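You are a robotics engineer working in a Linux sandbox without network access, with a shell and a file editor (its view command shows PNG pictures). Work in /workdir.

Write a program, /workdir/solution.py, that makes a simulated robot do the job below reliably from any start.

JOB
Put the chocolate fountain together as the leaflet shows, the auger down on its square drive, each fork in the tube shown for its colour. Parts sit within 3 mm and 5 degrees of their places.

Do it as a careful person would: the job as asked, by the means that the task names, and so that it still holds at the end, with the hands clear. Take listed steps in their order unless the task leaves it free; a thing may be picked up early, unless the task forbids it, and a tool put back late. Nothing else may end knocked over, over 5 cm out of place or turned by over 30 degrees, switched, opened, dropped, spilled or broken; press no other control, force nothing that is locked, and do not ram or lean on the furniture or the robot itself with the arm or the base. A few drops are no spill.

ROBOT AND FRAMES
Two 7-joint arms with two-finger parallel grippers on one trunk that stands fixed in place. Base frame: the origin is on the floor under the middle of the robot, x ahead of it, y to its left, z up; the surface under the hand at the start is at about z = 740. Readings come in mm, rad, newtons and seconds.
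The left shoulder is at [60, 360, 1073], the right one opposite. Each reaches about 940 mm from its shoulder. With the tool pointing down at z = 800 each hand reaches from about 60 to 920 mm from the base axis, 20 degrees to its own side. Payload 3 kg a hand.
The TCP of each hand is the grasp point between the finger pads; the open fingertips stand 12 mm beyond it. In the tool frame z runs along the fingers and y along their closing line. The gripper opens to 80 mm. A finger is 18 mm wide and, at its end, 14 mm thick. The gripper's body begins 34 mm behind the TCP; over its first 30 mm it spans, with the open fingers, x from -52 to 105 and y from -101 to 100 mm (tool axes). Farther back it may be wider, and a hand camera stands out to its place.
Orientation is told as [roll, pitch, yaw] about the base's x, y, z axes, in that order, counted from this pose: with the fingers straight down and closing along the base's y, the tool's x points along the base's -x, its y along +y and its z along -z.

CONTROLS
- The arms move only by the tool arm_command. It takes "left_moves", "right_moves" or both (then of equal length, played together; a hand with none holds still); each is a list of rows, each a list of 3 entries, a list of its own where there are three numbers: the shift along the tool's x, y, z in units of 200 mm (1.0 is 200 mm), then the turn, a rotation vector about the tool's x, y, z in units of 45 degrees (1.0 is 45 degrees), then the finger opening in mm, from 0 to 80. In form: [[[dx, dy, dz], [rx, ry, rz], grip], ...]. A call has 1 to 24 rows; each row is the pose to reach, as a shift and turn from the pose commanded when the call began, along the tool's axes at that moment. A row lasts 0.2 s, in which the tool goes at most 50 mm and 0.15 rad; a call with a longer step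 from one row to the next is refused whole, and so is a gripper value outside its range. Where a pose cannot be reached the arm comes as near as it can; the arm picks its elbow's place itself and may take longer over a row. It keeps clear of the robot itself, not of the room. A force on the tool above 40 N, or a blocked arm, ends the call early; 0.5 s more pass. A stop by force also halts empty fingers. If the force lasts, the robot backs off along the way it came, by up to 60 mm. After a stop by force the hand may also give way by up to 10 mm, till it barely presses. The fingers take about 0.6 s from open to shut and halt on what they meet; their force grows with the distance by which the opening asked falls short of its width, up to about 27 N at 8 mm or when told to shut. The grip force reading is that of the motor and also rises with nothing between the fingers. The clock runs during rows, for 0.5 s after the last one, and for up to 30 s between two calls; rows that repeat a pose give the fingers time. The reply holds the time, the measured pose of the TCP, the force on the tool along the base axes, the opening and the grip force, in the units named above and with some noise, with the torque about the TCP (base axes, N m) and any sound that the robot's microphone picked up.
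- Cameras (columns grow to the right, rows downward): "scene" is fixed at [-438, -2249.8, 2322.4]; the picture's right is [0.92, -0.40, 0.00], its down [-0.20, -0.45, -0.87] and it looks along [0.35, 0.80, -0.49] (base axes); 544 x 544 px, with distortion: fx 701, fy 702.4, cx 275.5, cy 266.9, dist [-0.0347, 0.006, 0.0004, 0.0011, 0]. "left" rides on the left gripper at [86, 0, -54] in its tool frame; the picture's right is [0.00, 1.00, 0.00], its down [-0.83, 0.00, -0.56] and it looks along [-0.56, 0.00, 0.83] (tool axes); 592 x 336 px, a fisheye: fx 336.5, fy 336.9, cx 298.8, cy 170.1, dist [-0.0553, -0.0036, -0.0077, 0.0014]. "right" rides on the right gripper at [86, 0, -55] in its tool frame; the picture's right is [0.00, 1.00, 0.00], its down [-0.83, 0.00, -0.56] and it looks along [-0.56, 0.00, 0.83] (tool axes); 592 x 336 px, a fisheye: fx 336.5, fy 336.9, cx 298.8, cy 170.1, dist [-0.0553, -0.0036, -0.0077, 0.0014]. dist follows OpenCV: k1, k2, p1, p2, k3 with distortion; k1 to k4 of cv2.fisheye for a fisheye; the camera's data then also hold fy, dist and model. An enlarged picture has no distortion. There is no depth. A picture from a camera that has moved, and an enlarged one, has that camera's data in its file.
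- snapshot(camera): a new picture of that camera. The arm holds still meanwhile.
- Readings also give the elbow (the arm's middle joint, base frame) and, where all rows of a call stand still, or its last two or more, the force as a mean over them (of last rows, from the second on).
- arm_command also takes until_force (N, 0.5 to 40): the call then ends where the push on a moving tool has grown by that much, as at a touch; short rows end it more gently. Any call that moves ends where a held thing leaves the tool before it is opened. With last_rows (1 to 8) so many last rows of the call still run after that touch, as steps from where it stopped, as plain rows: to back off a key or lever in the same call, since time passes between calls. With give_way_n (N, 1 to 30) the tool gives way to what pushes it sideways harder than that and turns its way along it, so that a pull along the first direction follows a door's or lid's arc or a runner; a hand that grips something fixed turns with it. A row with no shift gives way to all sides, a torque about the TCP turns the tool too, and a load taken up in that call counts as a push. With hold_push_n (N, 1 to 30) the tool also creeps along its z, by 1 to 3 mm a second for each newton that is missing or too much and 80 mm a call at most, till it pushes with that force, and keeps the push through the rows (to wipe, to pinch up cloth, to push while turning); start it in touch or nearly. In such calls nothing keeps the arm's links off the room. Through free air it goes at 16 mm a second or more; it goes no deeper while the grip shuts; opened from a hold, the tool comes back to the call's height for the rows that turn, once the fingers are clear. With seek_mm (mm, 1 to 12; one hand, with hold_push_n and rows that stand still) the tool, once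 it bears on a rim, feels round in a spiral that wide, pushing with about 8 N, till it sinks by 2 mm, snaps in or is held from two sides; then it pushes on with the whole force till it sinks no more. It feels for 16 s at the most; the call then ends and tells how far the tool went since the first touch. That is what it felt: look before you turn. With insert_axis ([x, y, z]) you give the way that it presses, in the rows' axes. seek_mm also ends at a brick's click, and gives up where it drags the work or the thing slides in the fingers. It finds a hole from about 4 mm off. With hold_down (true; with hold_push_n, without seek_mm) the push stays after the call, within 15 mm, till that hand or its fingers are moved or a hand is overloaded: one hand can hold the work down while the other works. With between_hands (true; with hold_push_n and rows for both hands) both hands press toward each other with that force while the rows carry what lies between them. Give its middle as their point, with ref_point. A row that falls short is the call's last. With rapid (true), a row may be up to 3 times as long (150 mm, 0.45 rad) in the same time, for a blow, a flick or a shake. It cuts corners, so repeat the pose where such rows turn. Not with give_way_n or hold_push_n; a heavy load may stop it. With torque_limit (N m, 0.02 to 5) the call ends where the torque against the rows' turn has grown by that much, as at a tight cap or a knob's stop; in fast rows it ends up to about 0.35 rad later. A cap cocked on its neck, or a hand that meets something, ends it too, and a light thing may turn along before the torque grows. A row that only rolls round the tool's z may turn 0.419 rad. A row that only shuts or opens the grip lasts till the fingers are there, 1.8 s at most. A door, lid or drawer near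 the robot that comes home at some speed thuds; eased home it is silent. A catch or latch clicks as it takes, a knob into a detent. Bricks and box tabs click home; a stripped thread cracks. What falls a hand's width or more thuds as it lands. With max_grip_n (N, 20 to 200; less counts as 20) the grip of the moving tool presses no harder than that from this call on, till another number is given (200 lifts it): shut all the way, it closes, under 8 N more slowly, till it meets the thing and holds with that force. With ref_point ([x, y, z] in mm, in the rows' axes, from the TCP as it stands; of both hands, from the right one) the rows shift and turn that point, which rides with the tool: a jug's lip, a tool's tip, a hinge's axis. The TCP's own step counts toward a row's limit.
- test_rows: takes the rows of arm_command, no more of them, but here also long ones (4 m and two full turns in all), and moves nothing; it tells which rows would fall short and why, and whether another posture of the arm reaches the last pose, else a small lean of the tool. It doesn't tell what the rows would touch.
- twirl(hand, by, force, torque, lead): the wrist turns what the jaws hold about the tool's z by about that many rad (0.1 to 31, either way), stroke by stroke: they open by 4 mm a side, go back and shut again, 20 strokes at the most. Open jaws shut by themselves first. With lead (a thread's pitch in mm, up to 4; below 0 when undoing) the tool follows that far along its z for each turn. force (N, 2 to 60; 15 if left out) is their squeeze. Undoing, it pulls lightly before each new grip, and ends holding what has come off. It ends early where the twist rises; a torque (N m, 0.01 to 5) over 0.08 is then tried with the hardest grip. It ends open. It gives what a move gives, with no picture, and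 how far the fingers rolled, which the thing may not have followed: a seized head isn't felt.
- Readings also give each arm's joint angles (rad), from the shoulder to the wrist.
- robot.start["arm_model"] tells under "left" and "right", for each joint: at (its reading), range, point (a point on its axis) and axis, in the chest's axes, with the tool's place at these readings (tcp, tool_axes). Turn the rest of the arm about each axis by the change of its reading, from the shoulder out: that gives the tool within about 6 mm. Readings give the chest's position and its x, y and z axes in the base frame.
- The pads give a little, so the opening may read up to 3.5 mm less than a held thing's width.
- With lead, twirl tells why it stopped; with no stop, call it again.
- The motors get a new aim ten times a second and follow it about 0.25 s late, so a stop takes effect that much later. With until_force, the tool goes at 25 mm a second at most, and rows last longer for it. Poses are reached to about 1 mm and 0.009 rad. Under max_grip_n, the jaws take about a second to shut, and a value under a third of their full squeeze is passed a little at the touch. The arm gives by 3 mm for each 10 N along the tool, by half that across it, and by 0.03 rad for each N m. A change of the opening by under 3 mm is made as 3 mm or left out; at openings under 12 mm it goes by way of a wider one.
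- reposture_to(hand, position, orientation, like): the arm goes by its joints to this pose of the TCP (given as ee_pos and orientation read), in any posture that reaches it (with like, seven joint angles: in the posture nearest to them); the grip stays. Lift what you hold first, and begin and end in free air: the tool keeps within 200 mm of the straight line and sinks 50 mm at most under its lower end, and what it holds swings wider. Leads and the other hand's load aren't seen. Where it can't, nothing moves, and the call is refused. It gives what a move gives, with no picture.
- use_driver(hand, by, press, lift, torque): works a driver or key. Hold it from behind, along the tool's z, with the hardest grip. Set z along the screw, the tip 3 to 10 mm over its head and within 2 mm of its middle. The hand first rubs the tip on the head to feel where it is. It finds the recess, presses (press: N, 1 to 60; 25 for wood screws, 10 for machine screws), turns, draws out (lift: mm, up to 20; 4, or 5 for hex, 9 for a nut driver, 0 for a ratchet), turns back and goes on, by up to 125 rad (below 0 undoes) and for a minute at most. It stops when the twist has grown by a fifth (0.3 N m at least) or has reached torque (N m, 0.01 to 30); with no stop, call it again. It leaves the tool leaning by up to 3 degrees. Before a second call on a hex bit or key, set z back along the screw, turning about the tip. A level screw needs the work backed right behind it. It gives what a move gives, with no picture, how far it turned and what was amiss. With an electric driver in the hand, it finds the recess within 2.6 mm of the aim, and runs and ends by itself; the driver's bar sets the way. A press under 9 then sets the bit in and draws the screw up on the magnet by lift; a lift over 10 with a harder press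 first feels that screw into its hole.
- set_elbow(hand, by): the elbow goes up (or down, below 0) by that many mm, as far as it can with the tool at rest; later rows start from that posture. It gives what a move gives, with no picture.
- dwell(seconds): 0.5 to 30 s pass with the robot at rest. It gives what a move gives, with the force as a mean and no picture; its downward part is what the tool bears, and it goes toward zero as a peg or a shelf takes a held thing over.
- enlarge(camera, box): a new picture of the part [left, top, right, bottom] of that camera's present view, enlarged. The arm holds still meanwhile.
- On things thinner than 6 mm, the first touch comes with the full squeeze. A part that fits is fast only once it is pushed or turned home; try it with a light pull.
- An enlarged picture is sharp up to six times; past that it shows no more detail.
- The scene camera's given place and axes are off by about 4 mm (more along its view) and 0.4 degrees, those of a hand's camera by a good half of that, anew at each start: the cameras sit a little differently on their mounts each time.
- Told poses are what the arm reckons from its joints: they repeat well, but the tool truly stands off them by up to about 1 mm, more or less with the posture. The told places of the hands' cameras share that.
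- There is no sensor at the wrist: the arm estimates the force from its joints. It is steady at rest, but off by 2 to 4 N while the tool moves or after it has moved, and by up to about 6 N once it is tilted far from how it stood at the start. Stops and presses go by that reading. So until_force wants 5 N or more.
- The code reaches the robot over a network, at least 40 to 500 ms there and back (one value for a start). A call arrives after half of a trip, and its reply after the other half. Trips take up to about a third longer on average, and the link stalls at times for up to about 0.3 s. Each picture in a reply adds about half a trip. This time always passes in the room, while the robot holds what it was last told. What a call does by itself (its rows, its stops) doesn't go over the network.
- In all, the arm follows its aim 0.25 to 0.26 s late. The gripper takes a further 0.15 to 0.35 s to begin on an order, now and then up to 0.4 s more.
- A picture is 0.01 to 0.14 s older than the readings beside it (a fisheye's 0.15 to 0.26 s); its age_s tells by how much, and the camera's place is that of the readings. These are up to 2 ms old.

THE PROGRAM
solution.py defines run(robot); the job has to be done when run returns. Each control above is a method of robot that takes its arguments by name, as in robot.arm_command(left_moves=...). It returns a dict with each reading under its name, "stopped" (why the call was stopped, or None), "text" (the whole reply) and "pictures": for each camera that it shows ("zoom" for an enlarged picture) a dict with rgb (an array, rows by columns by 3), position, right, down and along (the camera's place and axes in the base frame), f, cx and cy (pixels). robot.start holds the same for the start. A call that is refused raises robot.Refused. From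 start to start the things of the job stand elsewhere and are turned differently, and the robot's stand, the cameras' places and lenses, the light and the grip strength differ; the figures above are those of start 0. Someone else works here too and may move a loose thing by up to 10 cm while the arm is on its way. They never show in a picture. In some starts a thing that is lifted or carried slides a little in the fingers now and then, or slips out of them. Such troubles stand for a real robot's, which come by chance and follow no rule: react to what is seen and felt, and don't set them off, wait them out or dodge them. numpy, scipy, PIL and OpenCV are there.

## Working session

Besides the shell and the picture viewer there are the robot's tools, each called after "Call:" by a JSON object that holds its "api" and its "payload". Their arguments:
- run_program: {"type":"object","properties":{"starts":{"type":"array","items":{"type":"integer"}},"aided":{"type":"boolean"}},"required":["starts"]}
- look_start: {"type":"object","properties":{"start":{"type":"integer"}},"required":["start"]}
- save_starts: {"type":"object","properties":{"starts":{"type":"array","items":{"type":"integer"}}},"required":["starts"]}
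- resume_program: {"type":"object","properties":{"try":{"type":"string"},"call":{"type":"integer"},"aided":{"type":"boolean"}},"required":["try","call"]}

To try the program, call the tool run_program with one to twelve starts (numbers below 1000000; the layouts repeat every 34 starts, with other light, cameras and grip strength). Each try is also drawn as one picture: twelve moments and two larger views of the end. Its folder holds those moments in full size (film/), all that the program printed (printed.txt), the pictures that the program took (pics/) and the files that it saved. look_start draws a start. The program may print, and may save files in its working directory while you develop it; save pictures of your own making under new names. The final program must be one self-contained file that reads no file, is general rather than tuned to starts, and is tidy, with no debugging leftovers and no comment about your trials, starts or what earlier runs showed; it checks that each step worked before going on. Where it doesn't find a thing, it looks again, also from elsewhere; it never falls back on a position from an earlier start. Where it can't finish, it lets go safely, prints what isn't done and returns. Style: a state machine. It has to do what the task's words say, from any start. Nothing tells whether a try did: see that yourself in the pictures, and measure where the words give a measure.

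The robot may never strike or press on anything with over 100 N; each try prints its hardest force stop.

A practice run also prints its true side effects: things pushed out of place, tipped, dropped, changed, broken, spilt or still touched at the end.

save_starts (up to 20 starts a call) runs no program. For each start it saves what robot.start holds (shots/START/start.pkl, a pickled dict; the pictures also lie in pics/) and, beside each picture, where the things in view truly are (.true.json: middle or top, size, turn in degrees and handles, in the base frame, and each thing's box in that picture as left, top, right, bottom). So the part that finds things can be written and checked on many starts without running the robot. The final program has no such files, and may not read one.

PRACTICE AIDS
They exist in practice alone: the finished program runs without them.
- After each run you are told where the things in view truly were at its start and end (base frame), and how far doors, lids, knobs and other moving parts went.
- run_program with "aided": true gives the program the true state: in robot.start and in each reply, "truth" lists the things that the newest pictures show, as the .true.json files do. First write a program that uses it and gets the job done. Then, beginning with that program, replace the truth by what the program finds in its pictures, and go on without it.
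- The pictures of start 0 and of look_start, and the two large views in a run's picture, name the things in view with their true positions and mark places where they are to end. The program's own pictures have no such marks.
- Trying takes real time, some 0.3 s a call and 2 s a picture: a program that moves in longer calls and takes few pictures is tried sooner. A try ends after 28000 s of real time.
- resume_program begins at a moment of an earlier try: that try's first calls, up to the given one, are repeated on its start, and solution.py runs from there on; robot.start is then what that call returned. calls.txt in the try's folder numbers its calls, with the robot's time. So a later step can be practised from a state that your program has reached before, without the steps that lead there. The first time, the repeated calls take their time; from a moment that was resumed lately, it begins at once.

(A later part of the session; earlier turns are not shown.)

```bash
cd /workdir; cat src/f_plan.py
```

```text
# ------------------------------------------------------------------------------------ planning

# A way to hold a thing: how far below its top the TCP lies, the hand's pitch if it stood upright, and its width there.
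Style = namedtuple("Style", "depth lean width")

# A hand takes thing in this style with the pose pick. The placer, that hand or the other, leaves it at target with the pose drop.
Errand = namedtuple("Errand", "score purpose thing hand placer target style pick opening drop", defaults=[None] * 9)

YAWS = np.arange(-270.0, 271.0, 7.5)
PITCHES = (0, 10, 17, 24, 30, 36, 42, 48, -8, -15)
SLIM_LEANS, STEEP_LEANS = (0, -10, -20, -30, 10), (-25, -35, -42, -48, -55)
MOST_PITCH, MOST_SKEW = 62.0, 53.0
POOR, FAIR, GOOD = -3.0, 8.0, 17.0


def tip_reach(pitch):
    """How far the fingertips reach below the TCP."""
    return 12 * np.cos(np.radians(pitch)) + 9 * np.abs(np.sin(np.radians(pitch)))


def top_style(thing, lean):
    return Style(thing.shape.depth - tip_reach(lean), lean, thing.shape.width)


def top_styles(thing):
    leans = (SLIM_LEANS if thing.kind in SLIM else PITCHES) + STEEP_LEANS * bool(thing.kind == "auger" or thing.tilt > 10 and not thing.colour)
    return [top_style(thing, lean) for lean in leans]


def side_styles(thing, leans):
    """Ways to hold a thing that lies or stands on its head: with the hand's pitch added to these leans, or straight from within."""
    return [Style(depth, lean + pitch, width) for depth, width in thing.shape.holds for lean in leans for pitch in PITCHES
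            if width > 0 or lean == -180 and abs(pitch) <= 10]


def giving_styles(thing):
    """Those that leave its top to the other hand, within sight."""
    return [style for style in side_styles(thing, (-90, -180))
            if style.lean < -70 and (thing.shape.depth + 18 < style.depth < HANDLE_LENGTH or style.width < 0)]


def lean_of(load):
    return np.degrees(np.arctan2(load.up[0], -load.up[2]))


def slope(thing, yaws):
    """How far a thing leans toward these headings."""
    return np.degrees(np.arctan2(heading(yaws) @ thing.up, thing.up[2]))


def grips(thing, styles, yaws):
    """Poses, by style and yaw, that hold a thing. On one that lies, the tips stay just clear of its bed;
    one that stands is held nearer to the tips when the hand is stretched out."""
    depth, lean, _ = np.array(styles, float).T[..., None]
    pitch = wrap(lean + slope(thing, yaws))
    raised = thing.lying * np.maximum(tip_reach(pitch) - thing.drop(AXES[0]) + 1, 0)
    short = (thing.tilt < 10) * 0.45 * np.maximum(pitch - 36, 0)
    return pose_of(thing.top - depth[..., None] * thing.up + raised[..., None] * UP + short[..., None] * heading(yaws), yaws, pitch)


def poses_for(load, target, yaws):
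    """Poses in which a load, given in the tool's axes, stands or lies as target does."""
    poses = pose_of(target.foot, yaws, wrap(lean_of(load) + slope(target, yaws)))
    return shifted(poses, -tool_axes(poses) @ load.foot)


def placing_yaws(target, yaw=0.0):
    return yaw + YAWS if abs(target.up[2]) > 0.99 else bearing(target.up) + 180.0 * np.arange(-2, 3)


def squared(thing, pose):
    """A thing as it sits once the fingers have shut on it."""
    side = heading(pose[3] + 90)
    up, grip = unit(thing.up - side * dot(thing.up, side)), thing.top + thing.up * dot(pose[:3] - thing.top, thing.up)
    return thing.at(grip + side * dot(pose[:3] - grip, side) + up * dot(thing.top - grip, thing.up), frame_about(up, thing.axes[:, 0]))


def release_opening(thing):
    return thing.shape.width + (7 if thing.kind == "fork" else 14)


def lift_off(space, thing):
    """The shift that frees a thing before it travels: straight up, or along a rod that sticks out aslant."""
    way = thing.up * np.sign(thing.up[2]) if thing.kind in SLIM and 0.3 < abs(thing.up[2]) < 0.95 else UP
    shifts = np.arange(30.0, 250.0, 5.0)[:, None] * np.r_[way, 0]
    return shifts[np.argmax(space.gap(thing.balls() + shifts[:, None], thing) > 12), :3]


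def entry(scene, target, step):
    """How far over its place a thing's foot is clear of what it goes on or into."""
    summit = TUBE_TOP if target.kind == "fork" else max([KINDS["base"].height + 15, *(height for _, height in STEPS[:step])])
    return TABLE + summit + 12 - target.foot[2]


def rate(space, hand, poses, opening, lift, between=None):
    """The merit of the worst pose on the way to each of these and away by the shift lift, less tolls for awkward and shunned ones."""
    way = np.stack([poses, backed(poses), shifted(poses, lift / 2), shifted(poses, lift)])
    winding = np.abs(poses[..., 3] - bearing(poses[..., :3] - shoulder(hand)))
    toll = np.maximum(0.12 * poses[..., 4], -0.3 * poses[..., 4]) + 0.01 * winding
    toll += sum(15 * (effort(poses - pose) < 40) for side, pose in space.shunned if side == hand)
    merit, apart = space.merit(hand, way, opening, between).min(0), np.full(toll.shape, np.inf)
    across = (merit > -100) & (SIDE[hand] * poses[..., 1] < 0)
    apart[across] = off_parked(hand, way[-1][across])
    return np.minimum(merit, apart - 10) - toll


def picks(space, hand, thing, styles):
    """Poses, by style and yaw, in which a hand may take a thing, their openings and their ratings."""
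    yaws, width = YAWS + wrap(bearing(thing.up), 7.5), np.array(styles)[:, 2:]
    poses, skews = grips(thing, styles, yaws), np.minimum(np.abs(np.arcsin(0.9999 * heading(yaws + 90) @ thing.up)), 1.5)
    spare = release_opening(thing) - thing.shape.width + 2 if thing.lying else 22
    openings = width / np.cos(skews) + 18 * np.tan(skews) + spare
    able = (np.degrees(skews) < MOST_SKEW) & (openings < 70 + spare) & (np.abs(poses[..., 4]) < MOST_PITCH)
    openings, ratings = np.minimum(openings, 80) * (width > 0), np.full(able.shape, -1000.0)
    ratings[able] = rate(space, hand, poses[able], openings[able], lift_off(space, thing), thing)
    ratings -= 0.25 * thing.shape.width / thing.shape.depth * np.degrees(skews) + 4 * (np.abs(width) < 10)
    swings, balls = able & thing.lying & (skews > 0.02), thing.balls()
    for share in (0.5, 1.0) * bool(swings.any()):
        tcp, turns = poses[swings][:, None, :3], turned(share * wrap(bearing(thing.up) - poses[swings][:, 3], 180))
        swung = np.concatenate([tcp + (balls[:, :3] - tcp) @ turns, np.tile(balls[:, 3:], (len(tcp), 1, 1))], -1)
        ratings[swings] = np.minimum(ratings[swings], 4 * space.gap(swung, thing))
    return poses, openings, ratings


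def placings(space, hand, target, styles, lift):
    """Poses, by style and yaw, in which a hand may leave a thing at its target, and their ratings."""
    planting = target.kind == "fork" and not target.lying
    aslant = np.add.outer(np.arange(-60.0, 61.0, 10.0), [-360, 0, 360]).ravel()
    poses = grips(target, styles, bearing(-target.axes[:, 0]) + aslant if planting else placing_yaws(target))
    able, ratings = np.abs(poses[..., 4]) < MOST_PITCH, np.full(poses.shape[:-1], -1000.0)
    ratings[able] = rate(space, hand, poses[able], release_opening(target), lift * UP)
    if planting:
        ratings -= 8 * (wrap(aslant) != 0) + 0.05 * np.abs(wrap(aslant))
    if target.kind == "auger" and not target.lying:
        ratings = np.minimum(ratings, minimum_filter1d(space.merit(hand, poses, release_opening(target)), 15, axis=1))
    return poses, ratings


def matched(errand, styles, taking, leaving):
    """The errand with its best pick and drop. These are of one style, unless there is a single drop to go with any."""
    (poses, openings, takes), (drops, ratings) = taking, leaving
    scores = np.minimum(takes.max(1), ratings.max(1))
    style = np.argmax(scores + 0.1 * (takes.max(1) + ratings.max(1)))
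    way, end = takes[style].argmax(), style % len(drops)
    return errand._replace(score=errand.score + scores[style], style=styles[style], pick=poses[style, way], opening=openings[style, way],
                           drop=drops[end, ratings[end].argmax()])


class Delivery:
    """The ways to bring a loose thing to its place in the fountain, once the turn of a step has come."""

    def __init__(self, scene, thing, step):
        self.scene, self.thing, self.step, self.styles = scene, thing, step, top_styles(thing)
        self.target = scene.planted_fork(thing.colour) if thing.colour else scene.seat(step)
        lift = entry(scene, self.target, step) + 20
        self.ends = {hand: placings(scene.space(step, thing), hand, self.target, self.styles, lift) for hand in HANDS}
        self.limit = max(ratings.max() for _, ratings in self.ends.values())
        self.direct = self.starting_at(thing)

    def starting_at(self, place):
        """The best errand for the thing at this place: by one hand, or from hand to hand."""
        space, options = self.scene.space(self.step, self.thing), []
        space.things.append(place)
        for placer, (drops, ratings) in self.ends.items():
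            errand = Errand(0.0, "plant" if place.colour else "seat", place, placer, placer, self.target)
            options.append(matched(errand, self.styles, picks(space, placer, place, self.styles), (drops, ratings)))
            styles = giving_styles(place)
            if styles and place.tilt > 30:
                unbent = np.array(self.styles)[:, 1] <= 0
                end = drops[unbent].reshape(1, -1, 5), ratings[unbent].reshape(1, -1)
                options.append(matched(errand._replace(hand=OTHER[placer]), styles, picks(space, OTHER[placer], place, styles), end))
        return best(options)

    def by_the_table(self):
        """The best errand that first puts it on the table at a better place."""
        scene, thing, options = self.scene, self.thing, [Errand(-np.inf)]
        styles = self.styles + side_styles(thing, (-90, 90, -180)) * bool(thing.tilt > 30)
        placer = max(HANDS, key=lambda hand: self.ends[hand][1].max())
        for hand in HANDS:
            taking = picks(scene.space(), hand, thing, styles)
            enough = min(taking[2].max(), self.limit, GOOD)
            places = scene.free_places(thing, thing.resting_tilt(), (hand, OTHER[placer]) if thing.lying else (hand,))
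            for place in itertools.islice(places, 60 if enough > POOR else 0):
                if best(options).score >= enough:
                    break
                leaving = placings(scene.space(without=thing), hand, place, styles, 40.0)
                option = matched(Errand(0.0, "aside", thing, hand, hand, place), styles, taking, leaving)
                if option.score > best(options).score:
                    options.append(option._replace(score=min(option.score, self.starting_at(place).score)))
        return best(options)


def next_part(scene, moved):
    """The errand for the next step, or first one that saves a part which would be hard to take in its turn."""
    waiting, errands = sorted(scene.loose, key=lambda thing: norm(thing.middle[:2] - scene.base.top[:2])), []
    for step in range(scene.built, len(STEPS)):
        thing = next(thing for thing in waiting if thing.kind == STEPS[step][0])
        waiting.remove(thing)
        delivery = Delivery(scene, thing, step)
        errands.append(delivery.direct)
        if delivery.direct.score < min(FAIR, delivery.limit - 4) and moved[thing.name] < 3 and (thing.lying or thing.kind != "auger"):
            aside = delivery.by_the_table()
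            if aside.score > max(delivery.direct.score + 4, POOR):
                return aside
    return errands[0]


def next_fork(scene, moved):
    """The best errand for any of the forks: to its tube, or else to where the giving hand can take it."""
    deliveries = [Delivery(scene, fork, scene.built) for fork in scene.loose]
    options = [delivery.direct for delivery in deliveries]
    for delivery in deliveries:
        if best(options).score < min(FAIR, delivery.limit - 4) and moved[delivery.thing.name] < 3:
            aside = delivery.by_the_table()
            options.append(aside._replace(score=aside.score - 4))
    return best(options)


def plan_relief(scene, hand, load):
    """The errand that rids a hand of its load: on bare table, as near to a pose of rest as the hand can bring it."""
    pitches = [wrap(lean_of(load) + way * tilt) for tilt in load.resting_tilts() for way in (-1, 1)]
    pitch = np.clip(min(pitches, key=lambda option: abs(option - 10)), -25, 45)
    for place in itertools.islice(scene.free_places(load, round(abs(wrap(pitch - lean_of(load)))), (hand,)), 80):
        poses = poses_for(load, place, placing_yaws(place))
        ratings = rate(scene.space(), hand, poses, release_opening(load), 40.0 * UP)
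        if ratings.max() > POOR:
            return Errand(ratings.max(), "aside", load, hand, hand, place, drop=poses[ratings.argmax()])
    raise Trouble(f"there is no place to put the {load.name} down")


def plan_meeting(scene, giver, load, style):
    """The pose in which the giver holds out its load, and that in which the other hand takes it by its top in this style."""
    space, taker, opening = scene.space(), OTHER[giver], min(style.width + 22, 80)
    tilt, yaws = 90.0 * (abs(lean_of(load)) > 125), SIDE[taker] * np.arange(0.0, 181.0, 15.0)
    gives = np.array(list(itertools.product((380, 450, 520), range(-270, 271, 90), TABLE + np.arange(200, 441, 80), yaws, [wrap(lean_of(load) + tilt)])))
    takes = pose_of(gives[:, :3] + tool_axes(gives) @ (load.top - style.depth * load.up), gives[:, 3] - 180 * SIDE[taker], style.lean - tilt)
    ways = np.stack([gives, backed(gives)]), np.stack([takes, backed(takes)])
    merits = np.min([*space.merit(giver, ways[0], opening), *space.merit(taker, ways[1], opening), space.gap(carried(gives, load.balls())) - 25,
                     off_parked(giver, gives) - 30, off_parked(taker, takes) - 30], 0)
    slack = np.min([*arm_state(giver, ways[0])[1], *arm_state(taker, ways[1])[1]], 0)
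    bonus = 0.05 * np.minimum(slack, 60) - 0.03 * (gives[:, 2] - TABLE) - 0.05 * scene.room.exposure(gives)
    some = np.argsort(-merits - bonus)[:100]
    arms = whole_arm(giver, ways[0][:, some], HAND_BALLS), whole_arm(taker, takes[some], np.r_[HAND_BALLS, finger_balls(opening)])
    merits = np.min([merits[some], *(10 + gap_between(*arms))], 0)
    if merits.max() < POOR:
        raise Trouble("the hands find no place to meet")
    choice = some[np.argmax(merits + bonus[some])]
    return gives[choice], takes[choice]


def look_poses(point, pitch, distance):
    """Poses of all yaws in which the camera looks at a point from a distance."""
    poses = pose_of(point, YAWS, pitch)
    return shifted(poses, -tool_axes(poses) @ (CAMERA + distance * SIGHT))


def plan_looks(scene, point, distance):
    """Two pairs of a hand and a pose that see a point well: one from above if it can, the other from another side."""
    space, poses = scene.space(), np.concatenate([look_poses(point, pitch, distance) for pitch in (20, 0, -12)])
    ways = -tool_axes(poses) @ SIGHT
    sights = np.insert(point + np.arange(40, distance, 20)[:, None] * ways[:, None], 3, 15.0, -1)
    ratings = np.array([rate(space, hand, poses, 80.0, 0 * UP) for hand in HANDS]) + 0.4 * np.minimum(space.gap(sights), 10)
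    side, first = np.unravel_index(np.argmax(ratings + 0.15 * poses[:, 4]), ratings.shape)
    ratings[side] += 3
    other, second = np.unravel_index(np.argmax(ratings + 25 * np.minimum(norm(ways - ways[first]), 0.8)), ratings.shape)
    return (HANDS[side], poses[first]), (HANDS[other], poses[second])


def plan_sights(scene, hand):
    """Poses from which a hand's camera sees the base, from sides and ranges as different as can be."""
    poses = []
    for share, pitch, distance in ((0.0, 0, 240), (0.25, 25, 320), (0.5, 0, 210), (0.75, 25, 210), (1.0, 0, 290)):
        options = look_poses(scene.base.top + scene.base.axes @ [62, 0, -6], pitch, distance)
        options = options[scene.space().merit(hand, options, 80.0) > 20]
        poses += [options[int(share * (len(options) - 1))]] if len(options) else []
    return poses
```

```bash
cd /workdir; cat src/g_rig.py; sed -n 1,250p src/h_job.py
```

```text
# ---------------------------------------------------------------------------------------- arms

class Rig:
    """The two arms with their cameras. load: what a hand holds, in its tool's axes, and caught: at what opening.
    last: where a load was last felt."""

    def __init__(self, robot):
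        self.robot, self.reply = robot, robot.start
        self.yaw = {hand: np.degrees(self.reply[hand + "_orientation"][2]) for hand in HANDS}
        self.grip = {hand: min(self.opening(hand), 80.0) for hand in HANDS}
        self.load, self.last, self.caught = dict.fromkeys(HANDS), None, {}
        self.mount = {hand: np.zeros(6) for hand in HANDS}
        self.lens = {hand: self._view(hand, robot.start["pictures"][hand]) for hand in HANDS}

    def frame(self, hand):
        turn = Rotation.from_euler("xyz", self.reply[hand + "_orientation"]).as_matrix()
        return np.array(self.reply[hand + "_ee_pos"], float), turn * [-1, 1, -1]

    def pose(self, hand):
        tcp, axes = self.frame(hand)
        yaw = self.yaw[hand] + wrap(bearing(axes[:, 1]) - 90 - self.yaw[hand])
        return pose_of(tcp, yaw, np.degrees(np.arctan2(axes[2, 0], -axes[2, 2])))

    def opening(self, hand):
        return float(self.reply[hand + "_opening"])

    def held(self, hand):
        return self.load[hand].out_of(*self.frame(hand))

    def hold(self, hand, thing):
        self.load[hand], self.last = thing.into(*self.frame(hand)), thing

    def holder(self):
        return next((hand for hand in HANDS if self.load[hand]), None)

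    def balls(self, hand):
        fingers = finger_balls(max(self.opening(hand), self.grip[hand]))
        return np.concatenate([HAND_BALLS, fingers, *([self.load[hand].balls()] if self.load[hand] else [])])

    def _note(self, reply):
        self.reply = reply
        for hand in filter(self.load.get, HANDS):
            self.last = self.held(hand)
            if abs(self.opening(hand) - self.grip[hand]) < min(abs(self.caught[hand] - self.grip[hand]) / 2, 6.5):
                self.load[hand] = None
                raise Trouble(f"the {self.last.name} has slipped out of the fingers")

    def _command(self, hand, rows, **limits):
        """Tells why the rows were stopped, if they were. If that is a loss of the load, the fingers get time to show it."""
        self._note(self.robot.arm_command(**{hand + "_moves": rows}, **limits))
        stopped = self.reply["stopped"]
        if stopped and "left the tool" in stopped:
            self._note(self.robot.dwell(seconds=1.5))
            raise Trouble(f"the {hand} hand has lost its hold")
        return stopped

    def move(self, hand, goal, pace=40.0, **limits):
        """A straight move that starts and ends softly. Tells why it was stopped, if it was."""
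        start, (tcp, axes) = self.pose(hand), self.frame(hand)
        length = max(norm(goal[:3] - start[:3]) / pace, norm(goal[3:] - start[3:]) / 7.0)
        count = int(length) + (1 if length < 0.4 else 3)
        steps = np.minimum(np.minimum(np.arange(count) + 1, np.arange(count, 0, -1)), 3)
        poses = start + np.cumsum(steps)[:, None] / steps.sum() * (goal - start)
        for chunk in np.array_split(poses, 1 + count // 22):
            turns = Rotation.from_matrix(axes.T @ tool_axes(chunk)).as_rotvec(degrees=True) / 45
            rows = [[shift.tolist(), turn.tolist(), self.grip[hand]] for shift, turn in zip((chunk[:, :3] - tcp) @ axes / 200, turns)]
            self.yaw[hand], tcp, axes = chunk[-1, 3], chunk[-1, :3], tool_axes(chunk[-1])
            if stopped := self._command(hand, rows, **limits):
                return stopped

    def go(self, hand, goal, pace=40.0):
        if stopped := self.move(hand, goal, pace):
            raise Trouble(f"the {hand} arm was stopped: {stopped}")

    def lift(self, hand, shift):
        self.go(hand, shifted(self.pose(hand), shift), 15.0)

    def draw_back(self, hand):
        self.go(hand, drawn_in(hand, backed(self.pose(hand))), 20.0)

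    def raise_elbow(self, hand):
        """Undoes the roll of the upper arm, which builds up as the tool turns and swings the elbow aside."""
        for _ in range(2):
            joints = np.array(self.reply[hand + "_joint angles"], float)
            if abs(joints[2]) > 0.16:
                joints[[0, 2]] += 1.25 * joints[2] * np.array([np.cos(joints[1]), -1])
                with contextlib.suppress(self.robot.Refused):
                    self._note(self.robot.reposture_to(hand=hand, position=self.reply[hand + "_ee_pos"],
                                                       orientation=self.reply[hand + "_orientation"], like=joints.tolist()))

    def settle(self, hand, goal):
        """Goes to a nearby pose as exactly as the arm can."""
        for _ in range(4):
            if effort(goal - self.pose(hand)) < 0.6:
                return
            self.go(hand, goal, 20.0)
        if effort(goal - self.pose(hand)) > 4:
            raise Trouble(f"the {hand} hand does not reach its place")

    def feel(self, hand, shift, force=8.0):
        """Moves slowly by a shift, till a touch at most. Tells whether there was one."""
        return bool(self.move(hand, shifted(self.pose(hand), shift), 10.0, until_force=force))

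    def fingers(self, hand, opening):
        self.grip[hand] = min(float(opening), 80.0)
        self._command(hand, [[[0, 0, 0], [0, 0, 0], self.grip[hand]]])

    def grasp(self, hand, thing, pose, width):
        """Comes in from the backed pose and shuts the fingers on a thing, or spreads them in it."""
        opening = self.grip[hand]
        self.settle(hand, backed(pose))
        if self.feel(hand, pose[:3] - self.pose(hand)[:3]):
            if norm(pose[:3] - self.pose(hand)[:3]) > 2.5:
                self.draw_back(hand)
                raise Trouble(f"the {hand} hand has met something on its way to the {thing.name}")
            self.go(hand, backed(self.pose(hand), 1.5), 5.0)
        self.fingers(hand, 0 if width > 0 else 30)
        if abs(self.opening(hand) - abs(width)) > 4:
            self.fingers(hand, opening)
            self.draw_back(hand)
            raise Trouble(f"the fingers have not caught the {thing.name}")
        self.caught[hand] = self.opening(hand)
        self.hold(hand, squared(thing, self.pose(hand)))

    def let_go(self, hand):
        """Lets go and draws back. Tells where the load is left."""
        thing, self.load[hand] = self.held(hand), None
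        self.fingers(hand, 0 if self.grip[hand] else release_opening(thing))
        self.draw_back(hand)
        return thing

    def look(self, hand, points=None, margin=15.0):
        """A picture at rest: an enlarged one that shows these points with a margin, or else the whole view."""
        self._note(self.robot.dwell(seconds=0.5))
        if points is not None:
            lens, (tcp, axes) = self.lens[hand], self.frame(hand)
            points = lens.tcp + (points - tcp) @ axes @ lens.tool.T
            size = np.array(lens.rgb.shape[1::-1])
            pixels = np.clip(lens.project(points), 0, size)
            half = np.ptp(pixels, axis=0).max() / 2
            if half < 0.6 * size.min():
                half = np.clip(half + margin * lens.scale(points.mean(0)), 46, size.min() / 2)
                middle = np.clip((pixels.min(0) + pixels.max(0)) / 2, half, size - half)
                box = [int(value) for value in np.r_[middle - half, middle + half]]
                return self._view(hand, self.robot.enlarge(camera=hand, box=box)["pictures"]["zoom"])
        return self._view(hand, self.robot.snapshot(camera=hand)["pictures"][hand])

    def look_at(self, hand, *things, among=()):
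        eye = carried(self.pose(hand), np.r_[CAMERA, 0][None])[0, :3]
        return self.look(hand, np.concatenate([thing.wire(eye, among)[0] for thing in things]))

    def _view(self, hand, picture):
        return View(picture, *self.frame(hand), self.opening(hand), self.mount[hand])


# ----------------------------------------------------------------------------------- close looks

PLAIN = 0.42


def fit_upright(view, thing, reach=16.0, among=()):
    """An upright thing that stands at a known height."""
    return fit(view, thing, AXES * [reach, reach, 0.3], among=among)


def fit_auger(view, auger, shifts, turns, pivot, among):
    """The auger, whichever way its flight is turned."""
    spun = [auger.at(auger.top, auger.axes @ turned(angle)) for angle in range(0, 360, 30)]
    return best(fit(view, option, shifts, [*turns, 18 * auger.up], pivot, among) for option in spun)


def fit_potted(view, scene):
    """The auger in its pot, in which it may lean. The pot is found anew if it shows."""
    pot = fit_upright(view, scene.pot)
    if is_plain(pot) and (is_plain(pot, 0.1) or norm(pot.thing.top - scene.pot.top) > 5):
        scene.pot = pot.thing
    auger = scene.in_pot()
    return fit_auger(view, auger, AXES * [2.5, 2.5, 0.5], 5 * AXES[:2], auger.foot + 35 * UP, [scene.pot])


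def fit_lying_fork(view, fork):
    """A fork that lies flat. Till it has been seen from close by, it may point either way."""
    middle, yaw = fork.top - HANDLE_LENGTH / 2 * fork.up, bearing(-fork.up)
    options = [lying_fork(fork.colour, middle, yaw + flip, middle[2] - TABLE) for flip in ((0,) if fork.inspected else (0, 180))]
    return best(fit(view, option, option.axes.T * [[0.5], [10], [16]], [8 * UP], middle) for option in options)


def fit_loose(view, thing, scene):
    """A loose thing, near the place and in the pose in which it is thought to be."""
    if thing.kind == "fork" and abs(thing.tilt - 90) < 0.3:
        return fit_lying_fork(view, thing)
    if thing.kind == "auger" and thing.tilt < 10 and norm(thing.foot - scene.pot.foot) < 20:
        return fit_potted(view, scene)
    if thing.stands_on_table():
        found = fit_upright(view, thing)
        others = [Thing(kind, thing.foot + KINDS[kind].height * UP) for kind in TIERS if thing.kind in TIERS and kind != thing.kind]
        return Fit(thing, 0.0) if any(fit_upright(view, other).score > found.score + 0.1 for other in others) else found
    turns = [5 * UP, 2 * leaning(thing.up)[:, 1], *[20 * thing.up] * (thing.kind in SLIM)]
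    return fit(view, thing, AXES * [6, 6, 1.5], turns, thing.middle, scene.things())


def fit_across(views, thing, among):
    """A thing laid on several views in turn, each time across the line of sight."""
    scores = []
    for view, reach in zip(views * 2, np.linspace(4.0, 1.5, 2 * len(views))):
        across = frame_about(unit(thing.middle - view.place), AXES[0]).T[:2]
        turns = [*(reach * 60 / max(thing.shape.height, 40) * thing.axes.T[:2]), *[20 * thing.up] * (thing.kind in SLIM)]
        thing, score = fit(view, thing, reach * across, turns, thing.middle, among)
        scores.append(score)
    return Fit(thing, np.mean(scores[len(views):]))


def rested(thing):
    """The thing upright on the table, or a fork flat on its bed, if it is seen near to that."""
    options = [thing.at(np.r_[thing.middle[:2], TABLE + thing.shape.height], AXES)] * (thing.kind in HOLLOW)
    options += [lying_fork(thing.colour, thing.top - HANDLE_LENGTH / 2 * thing.up, bearing(-thing.up), bed) for bed in FORK_BEDS if thing.colour]
    return next((option for option in options if abs(option.tilt - thing.tilt) < 6 and abs(option.middle[2] - thing.middle[2]) < 4.5), thing)


def locate(views, lead, scene):
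    """A lost thing near a lead: just as the lead has it, or in any other pose. An odd pose has to show more plainly."""
    among, found = scene.things(), Search(views, lead, scene.things()).nearby(30.0)
    options = [lead, *(option.thing for option in found[:5] if option.score > 0.75 * found[0].score)]
    if lead.kind == "auger":
        options = [fit_auger(views[0], way, 3 * AXES, 3 * way.axes.T[:2], way.middle, among).thing
                   for option in options[:3] for way in (option, option.laid(option.middle, -option.up))]
        options += [way.at(way.top + turns * FLIGHT_PITCH * way.up) for way in options[2:] for turns in (-1, 1)]

    def oddity(thing):
        return 0.0 if thing.rests_on_table() or at_home(thing, scene.home(thing)) else 0.06 + 0.04 * (thing.tilt > 110)
    return best(Fit(thing, score - oddity(thing)) for thing, score in (fit_across(views, option, among) for option in options))


def find_leads(before, plan, scene, thing):
    """Poses in which a lost thing may be, the likeliest first: those that it would have by design, then mere places."""
    known, home = scene.things(), scene.home(thing)
    leads = [home] if home and norm((home.top - thing.top)[:2]) < 50 else []
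    if thing.kind == "auger":
        leads += [scene.in_pot()] * bool(norm((scene.pot.top - thing.top)[:2]) < 130)
    else:
        leads += find_forks(plan, [thing.colour], known) if thing.colour else find_parts(plan, [thing.kind], known)
    likeness = 0.3 + plan.share(12.0, lambda log: tint(log, thing.colour) > 0.1) if thing.colour else 1.0
    on_table, on_base = (blobs(plan, likeness * novelty(before, plan, things))[:3] for things in (known, known[1:]))
    for place in [*on_table, thing.middle[:2], *on_base]:
        if all(norm(place - lead.middle[:2]) > 35 for lead in leads):
            leads.append(thing.stood(place, tilted(thing.resting_tilts()[-1], 0.0)))
    return leads + [thing.laid(scene.base.top + 65 * heading(yaw) + 20 * UP, heading(yaw + 90)) for yaw in (0, 120, 240)]


def at_home(thing, home):
    return home is not None and norm(thing.top - home.top) < 3.5 and thing.tilt < 6


def is_plain(found, beyond=0.0):
    """Whether enough of a thing's edges show. Those of the auger are white on white."""
    return found.score > PLAIN + beyond - 0.06 * (found.thing.kind == "auger")


def plain(found):
    if not is_plain(found):
        raise Trouble(f"the {found.thing.name} is not where it was")
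    return found.thing


# ------------------------------------------------------------------------------------- the job

SURVEY_POSES = (("left", (540, 380, 1100, 0, 25)), ("left", (660, 330, 1080, 0, 0)), ("left", (560, 100, 1100, 0, 15)),
                ("right", (540, -250, 1100, 0, 25)), ("right", (660, -220, 1080, 0, 0)), ("right", (660, -20, 1060, 0, -10)))
LEAFLET_AREA = ((760, -300), (1000, 100))
ELSEWHERE = np.array([(0, 0, 0, 0, 0), (-30, 50, 30, 20, 0), (20, -50, 10, -20, 0), (-70, 0, 70, 0, -5)], float)
PECKS = np.array([0 * UP, 0 * UP, *(1.5 * heading(np.arange(0, 360, 90))), *(2.8 * heading(np.arange(30, 390, 60))),
                  *(4.5 * heading(np.arange(0, 360, 45)))])
SEATED, DRIVE_HEIGHT = 6.0, 12.0


class Job:
    """The state machine: each state does one thing, checks it, and returns the next state."""

    MOST_TROUBLES, MOST_STATES = 8, 90

    def __init__(self, robot):
        self.rig, self.scene, self.faults = Rig(robot), Scene(), (Trouble, ValueError, robot.Refused)
        self.errand = self.first_views = self.leads = None
        self.troubles, self.states, self.moved = Counter(), Counter(), Counter()
        self.vantage = self.misses = 0
        self.calibrated = self.retried = False

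    def run(self):
        state = self.survey
        while state:
            step = self.progress()
            self.states[step] += 1
            if self.troubles[step] >= self.MOST_TROUBLES or self.states[step] > self.MOST_STATES:
                return self.give_up()
            try:
                state = state()
            except self.faults as trouble:
                print(f"{state.__name__}: {trouble}")
                self.troubles[step] += 1
                state = self.recover

    def progress(self):
        return self.scene.built + len(self.scene.planted)

    # ------------------------------------------------------------------------------ finding out

    def survey(self):
        self.vantage = self.troubles[0]
        self.first_views = self.look_over()
        plan = Plan(self.first_views, *SURVEY_AREA, 1.5)
        self.scene.base = find_base(plan)
        self.take_stock(plan)
        if not self.scene.pot or len(self.scene.missing()) > self.vantage:
            raise Trouble("not all of the kit is in sight")
        return self.read_leaflet

    def read_leaflet(self):
        scene, (low, high) = self.scene, np.array(LEAFLET_AREA, float)
        corners = leaflet_marks(np.array([(x, y, TABLE) for x, y in itertools.product(*zip(low, high))]))
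        first, foot, _ = read_marks(self.rig.look("right", corners.reshape(-1, 3)), low, high)
        order, foot, score = read_marks(self.rig.look("right", leaflet_marks(foot), 30), foot[:2] - 15, foot[:2] + 15)
        if order != first or score < 0.3:
            raise Trouble("the leaflet's plan cannot be read")
        print("forks, from the base's +y to its -y:", ", ".join(order))
        scene.order, scene.room = order, Room(self.first_views, scene.things(), foot)
        return self.calibrate

    def calibrate(self):
        """Finds how each hand's camera sits on its mount, from several sights of the base."""
        rig, scene = self.rig, self.scene
        for hand in reversed(HANDS):
            sightings, middle = [], scene.base.top + 62 * scene.base.axes[:, 0]
            for pose in plan_sights(scene, hand):
                self.travel(hand, pose, 80)
                view = rig.look_at(hand, scene.base)
                found = fit(view, scene.base, AXES * [10, 10, 8], [4 * UP], middle)
                found = fit(view, found.thing, AXES * 1.5, AXES * 1.0, middle)
                if found.score > PLAIN:
                    sightings.append((view, found.thing))
            if len(sightings) < 3:
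                raise Trouble(f"the {hand} camera has too few sights of the base")
            rig.mount[hand], scene.base = solve_mount(sightings, scene.base)
        for view, (hand, _) in zip(self.first_views, SURVEY_POSES):
            view.remount(rig.mount[hand])
        self.take_stock(Plan(self.first_views, *SURVEY_AREA, 1.5))
        self.calibrated = True
        self.troubles.clear()
        return self.choose

    def look_over(self):
        """Views of the whole table: from other places after each miss, and from high enough."""
        views = []
        for hand, pose in SURVEY_POSES:
            options = shifted(pose + ELSEWHERE[(self.vantage + self.misses) % len(ELSEWHERE)], np.arange(0, 300, 20)[:, None] * UP)
            options = np.array([drawn_in(hand, option) for option in options])
            self.travel(hand, options[np.argmax(self.scene.space().gap(whole_arm(hand, options, self.rig.balls(hand))) > 40)], 80)
            views.append(self.rig.look(hand))
            views[-1].open *= 1 - views[-1].covered_by([self.rig.held(hand)] if self.rig.load[hand] else [])
        return views

    def take_stock(self, plan):
        scene = self.scene
        parts = find_parts(plan, ["pot", *(kind for kind, _ in STEPS if kind != "auger")], [scene.base])
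        forks = find_forks(plan, COLOURS, [scene.base, *parts])
        scene.pot = next((part for part in parts if part.kind == "pot"), scene.pot)
        scene.loose = [part for part in parts if part.kind != "pot"] + forks + ([scene.in_pot()] if scene.pot else [])
        scene.rest = np.mean([thing.middle[:2] for thing in forks or [scene.base]], 0)

    def choose(self):
        scene, self.errand, self.retried = self.scene, None, False
        if scene.missing():
            return self.resurvey
        if not scene.wanted():
            return self.finish
        if scene.built < len(STEPS):
            self.errand = next_part(scene, self.moved)
        elif all(thing.inspected for thing in scene.loose):
            self.errand = next_fork(scene, self.moved)
        else:
            return self.inspect_forks
        if self.errand.score < -40:
            scene.lose(self.errand.thing)
            raise Trouble(f"there is no way to take the {self.errand.thing.name}")
        return self.sight_tower if self.errand.purpose == "seat" else self.take

    def inspect_forks(self):
        scene = self.scene
        first = next(thing for thing in scene.loose if not thing.inspected)
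        forks = [thing for thing in scene.loose if not thing.inspected and norm(thing.top - first.top) < 125]
        hand, pose = plan_looks(scene, np.mean([fork.middle for fork in forks], 0), 240)[0]
        self.travel(hand, pose, 80)
        for fork in forks:
            scene.lose(fork)
            view = self.rig.look(hand, (fork.top - HANDLE_LENGTH / 2 * fork.up)[None], fork.shape.height - HANDLE_LENGTH / 2)
            scene.add(plain(fit_loose(view, fork, scene)))
        return self.choose

    def sight_tower(self):
        """Looks at what the part goes on, with the hand turned as it will be then."""
        scene, hand, top = self.scene, self.errand.placer, self.scene.tower_top()
        self.travel(hand, backed(self.errand.drop), 80)
        seen = plain(fit_upright(self.rig.look_at(hand, top, among=scene.things()), top, 10, scene.things()))
        scene.base = scene.base.at(np.r_[seen.top[:2], scene.base.top[2]])
```

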